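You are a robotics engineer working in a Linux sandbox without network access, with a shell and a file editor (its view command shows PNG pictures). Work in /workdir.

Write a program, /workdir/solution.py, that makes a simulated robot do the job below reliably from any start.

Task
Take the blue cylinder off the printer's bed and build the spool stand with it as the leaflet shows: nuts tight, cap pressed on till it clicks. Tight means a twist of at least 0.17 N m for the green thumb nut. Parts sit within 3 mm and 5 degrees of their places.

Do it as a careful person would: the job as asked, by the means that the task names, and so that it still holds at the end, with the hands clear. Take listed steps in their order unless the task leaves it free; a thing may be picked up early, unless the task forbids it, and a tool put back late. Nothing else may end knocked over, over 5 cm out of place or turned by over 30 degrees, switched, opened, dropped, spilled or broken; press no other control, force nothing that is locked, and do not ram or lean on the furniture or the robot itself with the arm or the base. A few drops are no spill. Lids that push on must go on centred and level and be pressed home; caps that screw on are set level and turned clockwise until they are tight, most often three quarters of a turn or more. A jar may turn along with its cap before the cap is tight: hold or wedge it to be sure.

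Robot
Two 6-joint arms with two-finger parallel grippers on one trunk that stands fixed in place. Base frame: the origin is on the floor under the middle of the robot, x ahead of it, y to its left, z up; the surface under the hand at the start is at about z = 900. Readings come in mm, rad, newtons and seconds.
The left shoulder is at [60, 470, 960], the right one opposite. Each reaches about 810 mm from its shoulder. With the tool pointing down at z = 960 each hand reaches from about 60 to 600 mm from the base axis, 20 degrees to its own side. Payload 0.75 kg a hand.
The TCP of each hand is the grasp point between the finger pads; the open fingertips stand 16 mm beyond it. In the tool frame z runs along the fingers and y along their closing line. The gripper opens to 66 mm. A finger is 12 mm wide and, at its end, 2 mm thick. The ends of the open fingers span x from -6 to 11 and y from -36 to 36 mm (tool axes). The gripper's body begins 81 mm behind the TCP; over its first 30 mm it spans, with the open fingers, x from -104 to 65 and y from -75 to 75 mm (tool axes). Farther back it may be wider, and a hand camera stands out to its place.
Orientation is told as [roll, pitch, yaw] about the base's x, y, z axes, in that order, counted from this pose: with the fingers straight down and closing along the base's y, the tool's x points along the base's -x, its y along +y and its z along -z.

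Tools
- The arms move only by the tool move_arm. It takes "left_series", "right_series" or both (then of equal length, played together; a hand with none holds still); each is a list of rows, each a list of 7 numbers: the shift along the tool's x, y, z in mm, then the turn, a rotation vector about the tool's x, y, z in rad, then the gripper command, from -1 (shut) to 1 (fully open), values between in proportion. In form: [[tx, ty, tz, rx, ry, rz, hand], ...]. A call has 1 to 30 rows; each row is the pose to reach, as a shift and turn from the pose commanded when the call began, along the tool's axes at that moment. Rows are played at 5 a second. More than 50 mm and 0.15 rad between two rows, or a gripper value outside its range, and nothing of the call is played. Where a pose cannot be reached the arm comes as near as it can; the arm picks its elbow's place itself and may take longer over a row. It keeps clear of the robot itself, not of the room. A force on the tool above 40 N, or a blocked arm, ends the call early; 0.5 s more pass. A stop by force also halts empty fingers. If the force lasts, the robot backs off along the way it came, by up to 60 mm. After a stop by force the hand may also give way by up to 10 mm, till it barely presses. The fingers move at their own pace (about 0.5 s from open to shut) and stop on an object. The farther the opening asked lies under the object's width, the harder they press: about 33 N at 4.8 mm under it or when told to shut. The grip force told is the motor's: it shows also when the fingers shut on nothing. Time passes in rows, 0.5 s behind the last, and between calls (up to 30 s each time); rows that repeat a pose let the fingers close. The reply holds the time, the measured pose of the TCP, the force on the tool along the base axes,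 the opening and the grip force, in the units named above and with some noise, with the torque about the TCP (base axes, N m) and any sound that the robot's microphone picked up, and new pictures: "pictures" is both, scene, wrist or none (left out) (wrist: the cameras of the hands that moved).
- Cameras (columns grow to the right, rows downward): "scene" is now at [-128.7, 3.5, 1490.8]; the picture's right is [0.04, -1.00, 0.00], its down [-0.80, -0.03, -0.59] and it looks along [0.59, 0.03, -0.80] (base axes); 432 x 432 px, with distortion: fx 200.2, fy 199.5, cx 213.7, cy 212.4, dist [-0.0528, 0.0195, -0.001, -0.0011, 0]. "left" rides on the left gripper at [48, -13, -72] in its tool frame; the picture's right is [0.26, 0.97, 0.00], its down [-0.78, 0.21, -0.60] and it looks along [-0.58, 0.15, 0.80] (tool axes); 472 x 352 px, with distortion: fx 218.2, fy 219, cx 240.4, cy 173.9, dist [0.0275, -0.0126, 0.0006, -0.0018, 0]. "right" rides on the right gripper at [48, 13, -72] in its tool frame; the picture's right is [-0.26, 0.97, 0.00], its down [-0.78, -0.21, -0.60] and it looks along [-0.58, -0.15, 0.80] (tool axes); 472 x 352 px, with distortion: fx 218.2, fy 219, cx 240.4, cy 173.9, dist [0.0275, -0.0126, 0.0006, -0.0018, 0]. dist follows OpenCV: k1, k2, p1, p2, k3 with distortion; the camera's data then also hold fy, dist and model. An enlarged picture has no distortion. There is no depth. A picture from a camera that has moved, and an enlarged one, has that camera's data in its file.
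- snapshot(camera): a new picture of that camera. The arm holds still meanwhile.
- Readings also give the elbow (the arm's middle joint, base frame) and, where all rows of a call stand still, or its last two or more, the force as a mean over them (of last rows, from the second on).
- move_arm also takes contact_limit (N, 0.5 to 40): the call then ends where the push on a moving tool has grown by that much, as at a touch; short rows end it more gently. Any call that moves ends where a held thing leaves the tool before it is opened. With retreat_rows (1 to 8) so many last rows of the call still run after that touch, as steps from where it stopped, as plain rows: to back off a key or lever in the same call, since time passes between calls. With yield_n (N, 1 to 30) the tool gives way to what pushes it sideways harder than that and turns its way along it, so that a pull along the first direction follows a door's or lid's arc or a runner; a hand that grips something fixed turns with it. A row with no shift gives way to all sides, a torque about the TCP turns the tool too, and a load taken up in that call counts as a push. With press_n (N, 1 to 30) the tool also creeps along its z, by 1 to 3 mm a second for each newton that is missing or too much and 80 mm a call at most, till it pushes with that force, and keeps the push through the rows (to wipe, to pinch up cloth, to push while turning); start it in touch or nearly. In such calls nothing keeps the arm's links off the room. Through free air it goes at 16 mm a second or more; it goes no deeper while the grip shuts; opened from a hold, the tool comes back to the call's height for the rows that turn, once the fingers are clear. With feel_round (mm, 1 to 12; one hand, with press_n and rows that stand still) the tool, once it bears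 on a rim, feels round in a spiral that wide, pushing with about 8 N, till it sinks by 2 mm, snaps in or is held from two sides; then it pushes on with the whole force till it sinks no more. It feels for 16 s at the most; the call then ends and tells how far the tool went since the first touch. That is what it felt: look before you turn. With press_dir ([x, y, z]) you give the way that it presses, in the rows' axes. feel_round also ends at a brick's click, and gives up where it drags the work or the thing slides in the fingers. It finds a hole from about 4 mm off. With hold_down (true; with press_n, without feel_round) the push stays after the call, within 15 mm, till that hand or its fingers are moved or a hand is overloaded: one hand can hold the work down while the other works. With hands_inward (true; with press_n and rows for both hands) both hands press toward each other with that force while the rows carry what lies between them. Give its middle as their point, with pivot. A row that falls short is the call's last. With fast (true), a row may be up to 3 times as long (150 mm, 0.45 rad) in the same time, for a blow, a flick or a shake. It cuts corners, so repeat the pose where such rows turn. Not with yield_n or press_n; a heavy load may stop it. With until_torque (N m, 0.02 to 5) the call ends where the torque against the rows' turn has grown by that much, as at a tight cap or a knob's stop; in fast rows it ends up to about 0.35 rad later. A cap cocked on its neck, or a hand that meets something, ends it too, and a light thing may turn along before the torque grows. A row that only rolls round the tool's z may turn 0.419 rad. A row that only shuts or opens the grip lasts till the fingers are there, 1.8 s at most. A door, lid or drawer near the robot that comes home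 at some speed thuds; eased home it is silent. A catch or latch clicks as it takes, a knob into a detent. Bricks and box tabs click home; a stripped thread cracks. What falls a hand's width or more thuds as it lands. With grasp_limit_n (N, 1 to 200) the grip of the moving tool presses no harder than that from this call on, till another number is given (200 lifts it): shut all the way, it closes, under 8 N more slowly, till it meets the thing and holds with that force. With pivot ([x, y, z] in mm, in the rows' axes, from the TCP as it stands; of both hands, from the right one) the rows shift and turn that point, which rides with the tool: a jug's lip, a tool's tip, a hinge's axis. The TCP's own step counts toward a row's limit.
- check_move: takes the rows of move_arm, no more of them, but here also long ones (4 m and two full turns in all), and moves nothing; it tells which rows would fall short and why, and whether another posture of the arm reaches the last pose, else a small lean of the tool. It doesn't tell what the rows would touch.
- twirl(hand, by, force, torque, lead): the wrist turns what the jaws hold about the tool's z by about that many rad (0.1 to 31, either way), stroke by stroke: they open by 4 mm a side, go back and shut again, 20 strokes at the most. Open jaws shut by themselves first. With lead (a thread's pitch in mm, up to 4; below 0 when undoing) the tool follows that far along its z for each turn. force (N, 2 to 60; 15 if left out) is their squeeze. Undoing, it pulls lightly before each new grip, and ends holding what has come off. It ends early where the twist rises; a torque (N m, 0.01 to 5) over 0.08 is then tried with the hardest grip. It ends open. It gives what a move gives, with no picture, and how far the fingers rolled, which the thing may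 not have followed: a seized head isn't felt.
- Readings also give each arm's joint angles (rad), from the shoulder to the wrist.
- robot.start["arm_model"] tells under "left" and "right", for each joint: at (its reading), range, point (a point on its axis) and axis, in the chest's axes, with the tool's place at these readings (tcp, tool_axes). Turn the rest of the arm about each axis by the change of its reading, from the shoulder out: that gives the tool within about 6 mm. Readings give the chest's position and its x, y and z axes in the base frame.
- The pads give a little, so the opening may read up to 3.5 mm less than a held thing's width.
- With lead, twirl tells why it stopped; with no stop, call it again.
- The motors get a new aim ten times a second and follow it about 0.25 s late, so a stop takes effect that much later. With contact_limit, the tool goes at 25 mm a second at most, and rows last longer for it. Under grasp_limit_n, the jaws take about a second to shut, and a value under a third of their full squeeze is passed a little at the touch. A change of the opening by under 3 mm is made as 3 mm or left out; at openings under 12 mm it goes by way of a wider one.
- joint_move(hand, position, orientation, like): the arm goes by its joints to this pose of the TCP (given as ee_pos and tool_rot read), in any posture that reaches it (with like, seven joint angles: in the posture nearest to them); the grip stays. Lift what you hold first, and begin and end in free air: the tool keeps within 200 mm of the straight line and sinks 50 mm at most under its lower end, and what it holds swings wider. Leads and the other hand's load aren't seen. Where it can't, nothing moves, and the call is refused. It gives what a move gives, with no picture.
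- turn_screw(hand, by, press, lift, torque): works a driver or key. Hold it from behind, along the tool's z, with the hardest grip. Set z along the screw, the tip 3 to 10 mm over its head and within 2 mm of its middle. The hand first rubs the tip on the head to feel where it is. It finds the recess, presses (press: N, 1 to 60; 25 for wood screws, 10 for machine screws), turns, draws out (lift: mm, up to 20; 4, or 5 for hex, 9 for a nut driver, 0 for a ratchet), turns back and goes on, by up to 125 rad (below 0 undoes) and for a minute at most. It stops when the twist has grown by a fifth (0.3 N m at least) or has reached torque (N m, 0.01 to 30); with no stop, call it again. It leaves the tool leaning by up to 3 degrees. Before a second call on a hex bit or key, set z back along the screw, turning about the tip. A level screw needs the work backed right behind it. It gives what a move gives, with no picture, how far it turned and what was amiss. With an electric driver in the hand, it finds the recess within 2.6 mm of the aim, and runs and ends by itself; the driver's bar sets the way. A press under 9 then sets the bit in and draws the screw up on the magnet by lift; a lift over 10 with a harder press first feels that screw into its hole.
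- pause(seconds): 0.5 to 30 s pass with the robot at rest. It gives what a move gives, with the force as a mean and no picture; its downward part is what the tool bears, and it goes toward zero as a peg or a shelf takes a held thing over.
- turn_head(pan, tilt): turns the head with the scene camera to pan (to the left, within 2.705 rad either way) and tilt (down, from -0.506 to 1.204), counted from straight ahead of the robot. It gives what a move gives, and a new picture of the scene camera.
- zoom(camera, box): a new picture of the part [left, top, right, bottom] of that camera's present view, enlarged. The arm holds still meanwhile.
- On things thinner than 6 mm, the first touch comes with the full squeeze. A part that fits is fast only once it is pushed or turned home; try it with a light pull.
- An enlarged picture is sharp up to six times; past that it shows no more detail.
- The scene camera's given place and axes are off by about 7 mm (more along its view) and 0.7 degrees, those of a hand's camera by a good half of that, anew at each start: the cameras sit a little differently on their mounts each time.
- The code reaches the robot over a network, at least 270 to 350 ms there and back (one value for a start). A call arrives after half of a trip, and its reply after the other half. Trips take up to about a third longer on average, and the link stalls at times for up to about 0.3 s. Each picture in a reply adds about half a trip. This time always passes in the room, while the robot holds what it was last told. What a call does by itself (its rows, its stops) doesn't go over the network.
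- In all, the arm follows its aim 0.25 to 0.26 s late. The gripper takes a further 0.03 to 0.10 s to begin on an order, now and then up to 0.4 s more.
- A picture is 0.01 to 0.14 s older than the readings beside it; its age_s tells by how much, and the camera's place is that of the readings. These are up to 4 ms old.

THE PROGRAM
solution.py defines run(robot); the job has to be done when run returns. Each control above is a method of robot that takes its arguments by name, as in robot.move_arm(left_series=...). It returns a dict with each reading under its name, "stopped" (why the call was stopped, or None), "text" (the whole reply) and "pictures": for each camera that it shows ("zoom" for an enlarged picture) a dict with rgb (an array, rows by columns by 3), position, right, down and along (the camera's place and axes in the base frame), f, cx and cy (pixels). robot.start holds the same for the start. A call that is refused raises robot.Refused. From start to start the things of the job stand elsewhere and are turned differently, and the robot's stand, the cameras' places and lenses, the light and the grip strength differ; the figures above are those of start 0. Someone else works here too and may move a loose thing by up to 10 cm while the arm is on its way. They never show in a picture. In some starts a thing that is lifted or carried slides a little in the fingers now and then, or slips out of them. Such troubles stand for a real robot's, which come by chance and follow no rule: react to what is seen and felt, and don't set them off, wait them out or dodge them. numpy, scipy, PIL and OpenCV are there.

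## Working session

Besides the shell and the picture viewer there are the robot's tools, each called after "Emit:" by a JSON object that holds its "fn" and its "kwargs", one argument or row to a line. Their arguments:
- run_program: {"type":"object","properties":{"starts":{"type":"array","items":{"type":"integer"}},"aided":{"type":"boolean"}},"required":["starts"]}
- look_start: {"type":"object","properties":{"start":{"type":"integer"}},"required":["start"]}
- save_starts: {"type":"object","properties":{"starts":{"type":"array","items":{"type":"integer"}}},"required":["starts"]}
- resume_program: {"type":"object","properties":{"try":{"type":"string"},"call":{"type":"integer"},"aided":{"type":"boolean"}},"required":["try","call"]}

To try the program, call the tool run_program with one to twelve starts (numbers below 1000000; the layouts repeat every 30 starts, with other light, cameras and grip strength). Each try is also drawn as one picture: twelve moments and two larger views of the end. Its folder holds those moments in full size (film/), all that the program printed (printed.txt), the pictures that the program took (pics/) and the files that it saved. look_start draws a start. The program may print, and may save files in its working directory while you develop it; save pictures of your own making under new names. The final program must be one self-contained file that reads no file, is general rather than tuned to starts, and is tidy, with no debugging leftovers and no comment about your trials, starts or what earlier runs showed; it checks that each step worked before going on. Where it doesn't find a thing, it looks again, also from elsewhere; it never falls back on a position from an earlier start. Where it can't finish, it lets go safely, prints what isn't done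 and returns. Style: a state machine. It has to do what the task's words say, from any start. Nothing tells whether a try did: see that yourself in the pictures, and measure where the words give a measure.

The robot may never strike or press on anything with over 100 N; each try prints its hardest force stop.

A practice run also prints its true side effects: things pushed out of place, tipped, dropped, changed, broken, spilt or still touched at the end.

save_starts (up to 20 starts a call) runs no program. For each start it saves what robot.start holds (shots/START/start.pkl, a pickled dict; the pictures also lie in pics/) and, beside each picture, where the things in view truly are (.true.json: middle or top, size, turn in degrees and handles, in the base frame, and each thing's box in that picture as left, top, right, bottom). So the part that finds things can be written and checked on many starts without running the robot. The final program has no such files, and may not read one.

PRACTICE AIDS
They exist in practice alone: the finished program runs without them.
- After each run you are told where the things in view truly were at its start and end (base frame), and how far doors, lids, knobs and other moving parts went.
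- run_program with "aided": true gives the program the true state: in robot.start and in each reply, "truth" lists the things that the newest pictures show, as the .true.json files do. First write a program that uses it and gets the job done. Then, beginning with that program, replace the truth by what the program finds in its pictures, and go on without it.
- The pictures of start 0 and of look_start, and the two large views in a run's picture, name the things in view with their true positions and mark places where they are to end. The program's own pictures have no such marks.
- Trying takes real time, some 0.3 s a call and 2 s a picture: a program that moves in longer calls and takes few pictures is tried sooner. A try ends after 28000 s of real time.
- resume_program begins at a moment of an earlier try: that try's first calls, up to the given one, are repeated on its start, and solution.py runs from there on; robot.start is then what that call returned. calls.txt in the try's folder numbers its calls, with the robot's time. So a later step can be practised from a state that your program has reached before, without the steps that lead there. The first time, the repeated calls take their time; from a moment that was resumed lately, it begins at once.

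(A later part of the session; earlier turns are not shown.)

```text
truly, at the start (base frame, mm): spool stand base middle [397.0, -123.0, 931.0], turned -80.0 degrees; blue cylinder middle [721.0, -394.0, 1061.0], turned -48.0 degrees; cone clamp middle [533.0, -365.0, 925.0], turned -144.0 degrees; platter bearing middle [349.0, -313.0, 906.0], turned 65.0 degrees; spool platter middle [457.0, 111.0, 926.0], turned 176.0 degrees; green thumb nut middle [306.0, 68.0, 907.0], turned 129.0 degrees; green thumb nut middle [535.0, -32.0, 907.0], turned -34.0 degrees; end cap middle [358.0, 160.0, 910.0], turned -146.0 degrees; foam glue dabber middle [615.0, -175.0, 925.0]; open glue pot middle [570.0, -115.0, 909.0], turned -90.0 degrees; cable chain middle [705.0, -363.0, 1229.0], slid to 0.0 (shut 0.0, open 52.0); sanding block middle [605.0, 140.0, 915.0], turned -32.0 degrees; sponge middle [635.0, -5.0, 916.0]; spool stand leaflet middle [408.0, 417.0, 1033.0], turned -89.0 degrees; print bed middle [747.0, -422.0, 984.0], slid to 150.0 (shut 0.0, open 150.0)
truly, at the end (base frame, mm): 
truly, parts that move: cable chain slides from 0 (shut) to 52 (open) mm: 0 at the start, 0 to 0 on the way, 0 at the end; print bed slides from 0 (shut) to 150 (open) mm: 150 at the start, 150 to 150 on the way, 150 at the end; printer print button slides from 0 (shut) to 2 (open) mm: -0 at the start, -0 to -0 on the way, -0 at the end; printer heat button slides from 0 (shut) to 2 (open) mm: -0 at the start, -0 to -0 on the way, -0 at the end; printer purge button slides from 0 (shut) to 2 (open) mm: -0 at the start, -0 to -0 on the way, -0 at the end; printer bed out button slides from 0 (shut) to 2 (open) mm: -0 at the start, -0 to -0 on the way, -0 at the end; printer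 stop button slides from 0 (shut) to 2 (open) mm: -0 at the start, -0 to -0 on the way, -0 at the end; printer load button slides from 0 (shut) to 2 (open) mm: -0 at the start, -0 to -0 on the way, -0 at the end
DROP clamp 1124 (385, -256, 925, 180) [66] clamp on the studs: x
The clamp is nowhere to be seen.
Not done: clamp on the studs, first nut tight, second nut tight, bearing on the shaft, platter on the shaft, cap pressed on
SKIP clamp on the studs
DROP nut 1022 (292, 89, 907, 0) (535, -32, 907, 0) [140] first nut tight: x
DROP bearing 1018 (349, -313, 906, 0) [208] bearing on the shaft: x
DROP platter 1140 (457, 111, 926, 0) [252] platter on the shaft: x
DROP cap 1138 (358, 160, 910, 0) [295] cap pressed on: x
The spool stand is built.
END [('clamp', 925, 180)]
calls 361 cpu 222 real 1188

start 69: the program ran to its end; ended at 1432 s after 630 calls; force stops 0; side effects: st platter on the floor; st platter was dropped, not set down; picture: runs/026_start69/film.png
truly, at the start (base frame, mm): spool stand base middle [396.0, 13.0, 931.0], turned -85.0 degrees; blue cylinder middle [696.0, -358.0, 1061.0], turned 158.0 degrees; cone clamp middle [475.0, -214.0, 925.0], turned -85.0 degrees; platter bearing middle [331.0, -183.0, 906.0], turned 9.0 degrees; spool platter middle [401.0, 186.0, 926.0], turned 92.0 degrees; green thumb nut middle [394.0, -118.0, 907.0], turned -169.0 degrees; green thumb nut middle [286.0, -81.0, 907.0], turned 173.0 degrees; end cap middle [298.0, 184.0, 910.0], turned 101.0 degrees; open glue pot middle [570.0, -15.0, 909.0], turned -90.0 degrees; foam glue dabber middle [615.0, -75.0, 925.0]; sanding block middle [605.0, 240.0, 915.0], turned -32.0 degrees; sponge middle [635.0, 95.0, 916.0]
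truly, at the end (base frame, mm): spool stand base middle [396.0, 13.0, 931.0], turned -85.0 degrees; blue cylinder middle [396.0, 13.0, 982.0], turned -158.0 degrees; cone clamp middle [396.0, 14.0, 939.0], turned -85.0 degrees; platter bearing middle [396.0, 14.0, 970.0], turned 22.0 degrees; spool platter middle [134.0, 256.0, 33.0], turned -154.0 degrees; green thumb nut middle [401.0, -49.0, 959.0], turned -174.0 degrees; green thumb nut middle [390.0, 75.0, 959.0], turned -145.0 degrees; end cap middle [396.0, 13.0, 1046.0], turned 99.0 degrees; support scrap middle [546.0, -679.0, 905.0], turned 30.0 degrees; memory stick middle [600.0, -708.0, 930.0], turned -90.0 degrees; memory stick middle [600.0, -742.0, 930.0], turned -90.0 degrees; stick rack middle [600.0, -725.0, 907.0], turned -90.0 degrees; printer purge button middle [669.0, -635.0, 1052.0], slid to -0.0 (shut 0.0, open 2.0); printer heat button middle [669.0, -603.0, 1052.0], slid to -0.0 (shut 0.0, open 2.0); printer stop button middle [669.0, -635.0, 1024.0], slid to -0.0 (shut 0.0, open 2.0); printer bed out button middle [669.0, -603.0, 1024.0], slid to -0.0 (shut 0.0, open 2.0)
truly, parts that move: printer purge button slides from 0 (shut) to 2 (open) mm: -0 at the start, -0 to -0 on the way, -0 at the end; printer heat button slides from 0 (shut) to 2 (open) mm: -0 at the start, -0 to -0 on the way, -0 at the end; printer stop button slides from 0 (shut) to 2 (open) mm: -0 at the start, -0 to -0 on the way, -0 at the end; printer bed out button slides from 0 (shut) to 2 (open) mm: -0 at the start, -0 to -0 on the way, -0 at the end; printer print button slides from 0 (shut) to 2 (open) mm: -0 at the start, -0 to -0 on the way, -0 at the end; printer home button slides from 0 (shut) to 2 (open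) mm: -0 at the start, -0 to -0 on the way, -0 at the end; printer load button slides from 0 (shut) to 2 (open) mm: -0 at the start, -0 to -0 on the way, -0 at the end; laptop lid turns from 0 (shut) to 135 (open) degrees: 123 at the start, 123 to 123 on the way, 123 at the end
DROP platter 1132 (134, 256, 33, 119) [168] platter on the shaft: x
[205] platter on the shaft: the part is no longer where it was
[244] platter on the shaft: the part is no longer where it was
[282] platter on the shaft: the part is no longer where it was
[320] platter on the shaft: the part is no longer where it was
[358] platter on the shaft: the part is no longer where it was
[396] platter on the shaft: the part is no longer where it was
[434] platter on the shaft: the part is no longer where it was
[472] platter on the shaft: the part is no longer where it was
[495] platter on the shaft: no arm can get at the part
[532] platter on the shaft: the part is no longer where it was
[570] platter on the shaft: the part is no longer where it was
Not done: platter on the shaft, cap pressed on
SKIP platter on the shaft
DROP cap 1082 (345, 170, 910, 0) [584] cap pressed on: x
The spool stand is built.
END [('platter', 33, 119)]
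calls 630 cpu 456 real 2051

start 73: the program ran to its end; ended at 542 s after 290 calls; force stops 0; side effects: none; picture: runs/026_start73/film.png
truly, at the start (base frame, mm): spool stand base middle [407.0, 44.0, 931.0], turned -90.0 degrees; blue cylinder middle [736.0, -276.0, 1061.0], turned -90.0 degrees; cone clamp middle [431.0, -235.0, 925.0], turned 161.0 degrees; platter bearing middle [290.0, -15.0, 906.0], turned -167.0 degrees; spool platter middle [417.0, 243.0, 926.0], turned -66.0 degrees; green thumb nut middle [506.0, 102.0, 907.0], turned 131.0 degrees; green thumb nut middle [405.0, -94.0, 907.0], turned -156.0 degrees; end cap middle [304.0, 158.0, 910.0], turned -56.0 degrees; open glue pot middle [570.0, 35.0, 909.0], turned -90.0 degrees; foam glue dabber middle [615.0, -25.0, 925.0]; sponge middle [635.0, 145.0, 916.0]; sanding block middle [605.0, 290.0, 915.0], turned -32.0 degrees
truly, at the end (base frame, mm): spool stand base middle [407.0, 44.0, 931.0], turned -90.0 degrees; blue cylinder middle [407.0, 44.0, 982.0], turned -59.0 degrees; cone clamp middle [407.0, 44.0, 939.0], turned -90.0 degrees; platter bearing middle [407.0, 44.0, 970.0], turned 140.0 degrees; spool platter middle [407.0, 44.0, 1002.0], turned -111.0 degrees; green thumb nut middle [407.0, 106.0, 959.0], turned -164.0 degrees; green thumb nut middle [407.0, -18.0, 959.0], turned -150.0 degrees; end cap middle [407.0, 44.0, 1046.0], turned -56.0 degrees; memory stick middle [600.0, -658.0, 930.0], turned -90.0 degrees; memory stick middle [600.0, -692.0, 930.0], turned -90.0 degrees; stick rack middle [600.0, -675.0, 907.0], turned -90.0 degrees; printer purge button middle [669.0, -585.0, 1052.0], slid to -0.0 (shut 0.0, open 2.0); printer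 stop button middle [669.0, -585.0, 1024.0], slid to -0.0 (shut 0.0, open 2.0); printer heat button middle [669.0, -553.0, 1052.0], slid to -0.0 (shut 0.0, open 2.0); printer bed out button middle [669.0, -553.0, 1024.0], slid to -0.0 (shut 0.0, open 2.0); printer print button middle [669.0, -521.0, 1052.0], slid to -0.0 (shut 0.0, open 2.0)
truly, parts that move: printer purge button slides from 0 (shut) to 2 (open) mm: -0 at the start, -0 to -0 on the way, -0 at the end; printer stop button slides from 0 (shut) to 2 (open) mm: -0 at the start, -0 to -0 on the way, -0 at the end; printer heat button slides from 0 (shut) to 2 (open) mm: -0 at the start, -0 to -0 on the way, -0 at the end; printer bed out button slides from 0 (shut) to 2 (open) mm: -0 at the start, -0 to -0 on the way, -0 at the end; printer load button slides from 0 (shut) to 2 (open) mm: -0 at the start, -0 to -0 on the way, -0 at the end; printer unload button slides from 0 (shut) to 2 (open) mm: -0 at the start, -0 to -0 on the way, -0 at the end; printer power switch turns from -12 (shut) to 12 (open) degrees: 12 at the start, 12 to 12 on the way, 12 at the end; printer print button slides from 0 (shut) to 2 (open) mm: -0 at the start, -0 to -0 on the way, -0 at the end
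DROP nut 1012 (447, 106, 921, 0) (407, -18, 959, 0) [121] second nut tight: x
[128] second nut tight: the part has not gone down to its place
[138] second nut tight: the part is no longer where it was
DROP bearing 1126 (330, 77, 914, 17) [178] bearing on the shaft: x
DROP cap 1035 (312, 183, 910, 0) [247] cap pressed on: x
The spool stand is built.
END []
calls 290 cpu 67 real 819

start 74: the program ran to its end; ended at 498 s after 272 calls; force stops 0; side effects: none; picture: runs/026_start74/film.png
truly, at the start (base frame, mm): spool stand base middle [399.0, -38.0, 931.0], turned 102.0 degrees; blue cylinder middle [751.0, -327.0, 1061.0], turned 5.0 degrees; cone clamp middle [461.0, -333.0, 925.0], turned 12.0 degrees; platter bearing middle [401.0, -211.0, 906.0], turned -138.0 degrees; spool platter middle [423.0, 151.0, 926.0], turned 169.0 degrees; green thumb nut middle [293.0, -47.0, 907.0], turned 157.0 degrees; green thumb nut middle [477.0, -192.0, 907.0], turned 60.0 degrees; end cap middle [296.0, 152.0, 910.0], turned 87.0 degrees; open glue pot middle [570.0, -65.0, 909.0], turned -90.0 degrees; foam glue dabber middle [615.0, -125.0, 925.0]; cable chain middle [705.0, -313.0, 1229.0], slid to 0.0 (shut 0.0, open 52.0); sponge middle [635.0, 45.0, 916.0]; sanding block middle [605.0, 190.0, 915.0], turned -32.0 degrees
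truly, at the end (base frame, mm): spool stand base middle [399.0, -38.0, 931.0], turned 103.0 degrees; blue cylinder middle [399.0, -39.0, 982.0], turned 46.0 degrees; cone clamp middle [399.0, -39.0, 939.0], turned 103.0 degrees; platter bearing middle [399.0, -39.0, 970.0], turned -124.0 degrees; spool platter middle [399.0, -39.0, 1002.0], turned -180.0 degrees; green thumb nut middle [385.0, 22.0, 959.0], turned 151.0 degrees; green thumb nut middle [412.0, -99.0, 959.0], turned 71.0 degrees; end cap middle [399.0, -39.0, 1046.0], turned 69.0 degrees; support scrap middle [546.0, -729.0, 905.0], turned 30.0 degrees; memory stick middle [600.0, -758.0, 930.0], turned -90.0 degrees; memory stick middle [600.0, -792.0, 930.0], turned -90.0 degrees; printer heat button middle [669.0, -653.0, 1052.0], slid to -0.0 (shut 0.0, open 2.0); printer purge button middle [669.0, -685.0, 1052.0], slid to -0.0 (shut 0.0, open 2.0); printer print button middle [669.0, -621.0, 1052.0], slid to -0.0 (shut 0.0, open 2.0); stick rack middle [600.0, -775.0, 907.0], turned -90.0 degrees; printer bed out button middle [669.0, -653.0, 1024.0], slid to -0.0 (shut 0.0, open 2.0)
truly, parts that move: cable chain slides from 0 (shut) to 52 (open) mm: 0 at the start, 0 to 0 on the way, 0 at the end; printer bed out button slides from 0 (shut) to 2 (open) mm: -0 at the start, -0 to -0 on the way, -0 at the end; printer stop button slides from 0 (shut) to 2 (open) mm: -0 at the start, -0 to -0 on the way, -0 at the end; printer load button slides from 0 (shut) to 2 (open) mm: -0 at the start, -0 to -0 on the way, -0 at the end; printer heat button slides from 0 (shut) to 2 (open) mm: -0 at the start, -0 to -0 on the way, -0 at the end; printer purge button slides from 0 (shut) to 2 (open) mm: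 -0 at the start, -0 to -0 on the way, -0 at the end; printer print button slides from 0 (shut) to 2 (open) mm: -0 at the start, -0 to -0 on the way, -0 at the end; laptop lid turns from 0 (shut) to 135 (open) degrees: 123 at the start, 123 to 123 on the way, 123 at the end
DROP nut 1063 (344, 4, 921, 0) (477, -192, 907, 0) [94] first nut tight: x
DROP bearing 1052 (373, -232, 906, 0) [161] bearing on the shaft: x
DROP platter 1101 (374, 143, 926, 0) [207] platter on the shaft: x
The spool stand is built.
END []
calls 272 cpu 60 real 769

start 76: the program ran to its end; ended at 653 s after 325 calls; force stops 0; side effects: st clamp was dropped, not set down; st bearing was dropped, not set down; picture: runs/026_start76/film.png
truly, at the start (base frame, mm): spool stand base middle [368.0, -139.0, 931.0], turned -91.0 degrees; blue cylinder middle [745.0, -480.0, 1061.0], turned -106.0 degrees; cone clamp middle [481.0, -451.0, 925.0], turned -64.0 degrees; platter bearing middle [466.0, -291.0, 906.0], turned 77.0 degrees; spool platter middle [349.0, 77.0, 926.0], turned 156.0 degrees; green thumb nut middle [480.0, -142.0, 907.0], turned 99.0 degrees; green thumb nut middle [327.0, -340.0, 907.0], turned -114.0 degrees; end cap middle [491.0, 6.0, 910.0], turned 81.0 degrees; spool stand leaflet middle [400.0, 370.0, 1033.0], turned -90.0 degrees; cable chain middle [705.0, -413.0, 1229.0], slid to 0.0 (shut 0.0, open 52.0); foam glue dabber middle [615.0, -225.0, 925.0]
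truly, at the end (base frame, mm): spool stand base middle [368.0, -139.0, 931.0], turned -91.0 degrees; blue cylinder middle [368.0, -139.0, 982.0], turned -59.0 degrees; cone clamp middle [368.0, -139.0, 939.0], turned -91.0 degrees; spool platter middle [368.0, -139.0, 1002.0], turned 141.0 degrees; green thumb nut middle [370.0, -77.0, 959.0], turned -136.0 degrees; green thumb nut middle [367.0, -201.0, 959.0], turned -97.0 degrees; end cap middle [368.0, -139.0, 1046.0], turned 80.0 degrees; support scrap middle [546.0, -829.0, 905.0], turned 30.0 degrees; printer print button middle [669.0, -721.0, 1052.0], slid to -0.0 (shut 0.0, open 2.0); printer home button middle [669.0, -721.0, 1024.0], slid to -0.0 (shut 0.0, open 2.0); printer heat button middle [669.0, -753.0, 1052.0], slid to -0.0 (shut 0.0, open 2.0); printer bed out button middle [669.0, -753.0, 1024.0], slid to -0.0 (shut 0.0, open 2.0); printer unload button middle [669.0, -721.0, 997.0], slid to -0.0 (shut 0.0, open 2.0); printer purge button middle [669.0, -785.0, 1052.0], slid to -0.0 (shut 0.0, open 2.0); printer load button middle [669.0, -753.0, 997.0], slid to -0.0 (shut 0.0, open 2.0); memory stick middle [600.0, -858.0, 930.0], turned -90.0 degrees
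truly, parts that move: cable chain slides from 0 (shut) to 52 (open) mm: 0 at the start, 0 to 0 on the way, 0 at the end; printer print button slides from 0 (shut) to 2 (open) mm: -0 at the start, -0 to -0 on the way, -0 at the end; printer home button slides from 0 (shut) to 2 (open) mm: -0 at the start, -0 to -0 on the way, -0 at the end; printer unload button slides from 0 (shut) to 2 (open) mm: -0 at the start, -0 to -0 on the way, -0 at the end; printer power switch turns from -12 (shut) to 12 (open) degrees: 12 at the start, 12 to 12 on the way, 12 at the end; printer heat button slides from 0 (shut) to 2 (open) mm: -0 at the start, -0 to -0 on the way, -0 at the end; printer bed out button slides from 0 (shut) to 2 (open) mm: -0 at the start, -0 to -0 on the way, -0 at the end; printer purge button slides from 0 (shut) to 2 (open) mm: -0 at the start, -0 to -0 on the way, -0 at the end
DROP clamp 1129 (379, -352, 925, 0) [69] clamp on the studs: x
DROP nut 1022 (440, -209, 907, 180) (367, -201, 959, 0) [141] second nut tight: x
[158] second nut tight: the part is no longer where it was
[169] second nut tight: the part is no longer where it was
DROP bearing 1129 (361, -335, 906, 0) [236] bearing on the shaft: x
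The spool stand is built.
END []
calls 325 cpu 101 real 1048

start 79: the program ran to its end; ended at 529 s after 272 calls; force stops 0; side effects: none; picture: runs/026_start79/film.png
truly, at the start (base frame, mm): spool stand base middle [422.0, 42.0, 931.0], turned 106.0 degrees; blue cylinder middle [756.0, -208.0, 1061.0], turned 3.0 degrees; cone clamp middle [531.0, -180.0, 925.0], turned 20.0 degrees; platter bearing middle [373.0, -184.0, 906.0], turned 142.0 degrees; spool platter middle [460.0, 215.0, 926.0], turned -83.0 degrees; green thumb nut middle [280.0, 214.0, 907.0], turned -5.0 degrees; green thumb nut middle [311.0, 109.0, 907.0], turned 136.0 degrees; end cap middle [295.0, -55.0, 910.0], turned 125.0 degrees; open glue pot middle [570.0, 35.0, 909.0], turned -90.0 degrees; foam glue dabber middle [615.0, -25.0, 925.0]; sponge middle [635.0, 145.0, 916.0]; sanding block middle [605.0, 290.0, 915.0], turned -32.0 degrees
truly, at the end (base frame, mm): spool stand base middle [422.0, 42.0, 931.0], turned 106.0 degrees; blue cylinder middle [422.0, 42.0, 982.0], turned 38.0 degrees; cone clamp middle [422.0, 42.0, 939.0], turned 106.0 degrees; platter bearing middle [422.0, 42.0, 970.0], turned 155.0 degrees; spool platter middle [422.0, 42.0, 1002.0], turned -102.0 degrees; green thumb nut middle [405.0, 102.0, 959.0], turned -1.0 degrees; green thumb nut middle [440.0, -17.0, 959.0], turned 147.0 degrees; end cap middle [422.0, 42.0, 1046.0], turned 144.0 degrees; support scrap middle [546.0, -629.0, 905.0], turned 30.0 degrees; memory stick middle [600.0, -658.0, 930.0], turned -90.0 degrees; memory stick middle [600.0, -692.0, 930.0], turned -90.0 degrees; stick rack middle [600.0, -675.0, 907.0], turned -90.0 degrees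; printer purge button middle [669.0, -585.0, 1052.0], slid to -0.0 (shut 0.0, open 2.0); printer stop button middle [669.0, -585.0, 1024.0], slid to -0.0 (shut 0.0, open 2.0); printer heat button middle [669.0, -553.0, 1052.0], slid to -0.0 (shut 0.0, open 2.0); printer print button middle [669.0, -521.0, 1052.0], slid to -0.0 (shut 0.0, open 2.0)
truly, parts that move: printer purge button slides from 0 (shut) to 2 (open) mm: -0 at the start, -0 to -0 on the way, -0 at the end; printer stop button slides from 0 (shut) to 2 (open) mm: -0 at the start, -0 to -0 on the way, -0 at the end; printer heat button slides from 0 (shut) to 2 (open) mm: -0 at the start, -0 to -0 on the way, -0 at the end; printer bed out button slides from 0 (shut) to 2 (open) mm: -0 at the start, -0 to -0 on the way, -0 at the end; printer print button slides from 0 (shut) to 2 (open) mm: -0 at the start, -0 to -0 on the way, -0 at the end; laptop lid turns from 0 (shut) to 135 (open) degrees: 123 at the start, 123 to 123 on the way, 123 at the end; cable chain slides from 0 (shut) to 52 (open) mm: 0 at the start, 0 to 0 on the way, 0 at the end; print bed slides from 0 (shut) to 150 (open) mm: 150 at the start, 150 to 150 on the way, 150 at the end
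[61] clamp on the studs: the part is no longer where it was
DROP bearing 1037 (360, -195, 906, 0) [155] bearing on the shaft: x
DROP platter 1138 (296, 215, 926, 0) [202] platter on the shaft: x
The spool stand is built.
END []
calls 272 cpu 61 real 825
```

```bash
cd /workdir && cat build.sh && wc -l src/*.py && ls
```

```text
#!/bin/bash
# usage: ./build.sh [extra files appended]
cd /workdir; cat src/*.py "$@" > solution.py; python3 -m py_compile solution.py; rm -rf __pycache__
  188 src/10_geometry.py
  226 src/20_shapes.py
  257 src/30_vision.py
  214 src/40_belief.py
  226 src/50_arm.py
  221 src/60_plan.py
  109 src/65_scout.py
  552 src/70_job.py
 1993 total
build.sh
dev
pics
runs
shots
solution.py
src
start0
```

```bash
cd /workdir && ./build.sh dev/tail.py && cat dev/tail.py && tail -5 solution.py
```

```text
# ======== DEV TAIL
import pickle, traceback, time, sys
np.set_printoptions(precision=1, suppress=True, linewidth=220)
TN={'base':'spool stand base','cylinder':'blue cylinder','clamp':'cone clamp','bearing':'platter bearing','platter':'spool platter','nut':'green thumb nut','cap':'end cap'}
MID={'base':31.5,'cylinder':68,'clamp':25,'bearing':6,'platter':26,'nut':7.5,'cap':10.5}
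TRACE=open('trace.txt','w')
class Log:
    def __init__(s,robot):
        s.r=robot;s.start=robot.start;s.Refused=robot.Refused;s.f=open('log.pkl','wb');s.n=0;s.truth=[];s.t=0;s.put('start',{},robot.start)
    def put(s,name,kw,r):
        d={k:v for k,v in r.items() if k!='pictures'}
        d['pictures']={c:{k:v for k,v in p.items() if k!='rgb'} for c,p in r.get('pictures',{}).items()}
        pickle.dump((s.n,name,kw,d),s.f);s.f.flush()
        if r.get('truth'): s.truth=r['truth']
        s.t=r.get('time_s',s.t)
    def __getattr__(s,name):
        def f(**kw):
            s.n+=1
            r=getattr(s.r,name)(**kw);s.put(name,kw,r)
            if name!='zoom':
                extra=[l for l in r['text'].split('\n') if l and not l.startswith(('left_','right_','time_s','chest','head pan','truth'))]
                extra=[l for l in extra if not l.startswith('stops so far') and 'mean over' not in l and 'joints allow a turn' not in l]
                extra=[l.replace('; the commanded pose is now the measured one','') for l in extra]
                if extra: T('   TEXT',' | '.join(extra)[:300])
            return r
        return f
def T(*a):
    print(f'{LOG.n:4d} {LOG.t:6.1f}',*a,file=TRACE);TRACE.flush()
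def truth_of(name):
    b=JOB.belief
    if kind_of(name) not in TN or name not in b.local: return ''
    c=carry(b.pose(name),(0,0,MID[kind_of(name)]))
    ts=[t for t in LOG.truth if t['name']==TN[kind_of(name)]]
    if not ts: return ''
    t=min(ts,key=lambda t:length(c-t['centre']))
    return f" e{c-t['centre']} tilt{np.degrees(tilt_of(b.pose(name))):.0f}/{t.get('tilt')}"
def wrap(cls,name,after):
    old=getattr(cls,name)
    def new(self,*a,**k):
        r=old(self,*a,**k);after(self,r,*a,**k);return r
    new.__name__=name
    setattr(cls,name,new)
def snap(b): return dict(parent=dict(b.parent),local=dict(b.local),slot=dict(b.slot),spread=b.spread.astype(np.float32),read=dict(b.read),zero={k:v.copy() for k,v in b.zero.items()})
wrap(Belief,'accept',lambda s,r,view,name,fit:T(f"  see {view.camera[:1]} {name} {'ok' if r else 'NO'} q{fit.quality:.2f} s{fit.share:.2f} c{fit.contrast:.0f}"+truth_of(name)))
wrap(Rig,'view',lambda s,r,*a,**k:r and LOG.put('view',dict(camera=r.camera,balls=r.balls,wedges=r.wedges,belief=snap(s.belief)),{}))
def _fol(s,r,path,*a,**k):
    g=tool_at(s.side,path[-1]);p=tool_at(s.side,s.joints)
    T(f"  go {s.side[0]} {g[:3,3]} miss{p[:3,3]-g[:3,3]} dq{((s.joints-path[-1])*1000).round().astype(int)} F{s.reading('ft_force').round().astype(int)} Tz{s.reading('wrist_torque')[2]} o{s.opening}")
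    LOG.put('cmd',dict(side=s.side,command=s.command,read=s.belief.read[s.side],goal=path[-1]-s.belief.zero[s.side],free=k.get('push') is None),{})
wrap(Arm,'follow',_fol)
wrap(Arm,'open_to',lambda s,r,o:T(f"  grip {s.side[0]} {o} -> {s.opening} {s.reading('gripper_force')}"))
def dump(job,name):
    d=dict(state=name,n=LOG.n,belief=snap(job.belief),steps=[dict(vars(s)) for s in job.steps],step=job.steps.index(job.step),arm=job.arm.side,plan=job.plan and dict(vars(job.plan)),
      arms={k:{a:v for a,v in vars(arm).items() if a not in('rig','belief')} for k,arm in job.arms.items()},unc=[a.side for a in job.uncalibrated],
      plain={k:v for k,v in vars(job).items() if isinstance(v,(int,float,str,np.integer,np.ndarray))},heard=job.rig.clicked,
      reply={k:v for k,v in job.rig.reply.items() if k not in('pictures','truth')},lenses={c:{k:v for k,v in p.items() if k!='rgb'} for c,p in LOG.start['pictures'].items()})
    d['belief']['spread']=job.belief.spread
    LOG.put('state',d,{})
def _state(name):
    old=getattr(Job,name)
    def new(self,*a):
        t=self.plan;dump(self,name)
        T('STATE',name,self.step.words,f"{t.side} {t.part} cost{t.cost:.1f} lean{np.pi-tilt_of(t.grip):.2f} h{t.grip[2,3]:.0f} hd{t.heading} sw{t.sweep:.2f}" if name in('take','spin','inspect') else '',f'real{time.time()-T0:.0f}')
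        try: return old(self,*a)
        except Setback as e:
            T('SETBACK',e);print(f'[{LOG.n}]',end=' ');raise
    new.__name__=name
    setattr(Job,name,new)
for _n in 'survey choose search calibrate take bring fit check steady spin tighten press inspect set_aside recover finish right'.split():
    if hasattr(Job,_n): _state(_n)
def nuts(): return [(t['centre'][2],t['yaw']) for t in LOG.truth if 'stand base' in t['name'] or 'nut' in t['name'] and length(t['centre']-JOB.belief.place(JOB.step.part))<30]
wrap(Job,'see_nut',lambda s,r:T(f'  gap {r[0]:.2f} {np.degrees(r[1]):.1f}',nuts()))
wrap(Job,'see_cap',lambda s,r:T(f'  capgap {r:.2f} tilt {tilt_of(s.belief.pose("cap")):.3f} clicked {s.rig.clicked}',[(t['centre'][2],t.get('tilt')) for t in LOG.truth if t['name']=='end cap']))
wrap(Job,'twist',lambda s,r:T(f'  twist {r:.2f}'))
wrap(Job,'lower',lambda s,r:T(f'  lowered {r:.1f} of {s.step.lands}'))
BLOB=None;T0=time.time()
def run(robot):
    global LOG,JOB
    LOG=Log(robot);t0=time.process_time()
    try:
        if BLOB:
            import base64,zlib
            d=pickle.loads(zlib.decompress(base64.b64decode(BLOB)));LOG.n=d['n']
            LOG.start=dict(d['reply'],pictures={k:dict(p,rgb=np.zeros((432,432,3) if k=='scene' else (352,472,3),np.uint8)) for k,p in d['lenses'].items()})
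            JOB=j=Job(LOG);vars(j.belief).update(d['belief']);vars(j).update(d['plain']);j.rig.clicked=bool(d['heard'])
            for s,v in zip(j.steps,d['steps']): vars(s).update({k:v[k] for k in('part','placed','done')})
            for k,v in d['arms'].items(): vars(j.arms[k]).update(v)
            j.step,j.arm,j.plan,j.uncalibrated=j.steps[d['step']],j.arms[d['arm']],d['plan'] and Plan(**d['plan']),[j.arms[k] for k in d['unc']]
            j.survey=getattr(j,d['state'])
        else: JOB=Job(LOG)
        JOB.run()
    except Exception:
        print(traceback.format_exc()[-700:]);T(traceback.format_exc())
    T('zero',{k:(v*1000).round() for k,v in JOB.belief.zero.items()})
    print('calls',LOG.n,'cpu',round(time.process_time()-t0),'real',round(time.time()-T0))
        JOB.run()
    except Exception:
        print(traceback.format_exc()[-700:]);T(traceback.format_exc())
    T('zero',{k:(v*1000).round() for k,v in JOB.belief.zero.items()})
    print('calls',LOG.n,'cpu',round(time.process_time()-t0),'real',round(time.time()-T0))
```

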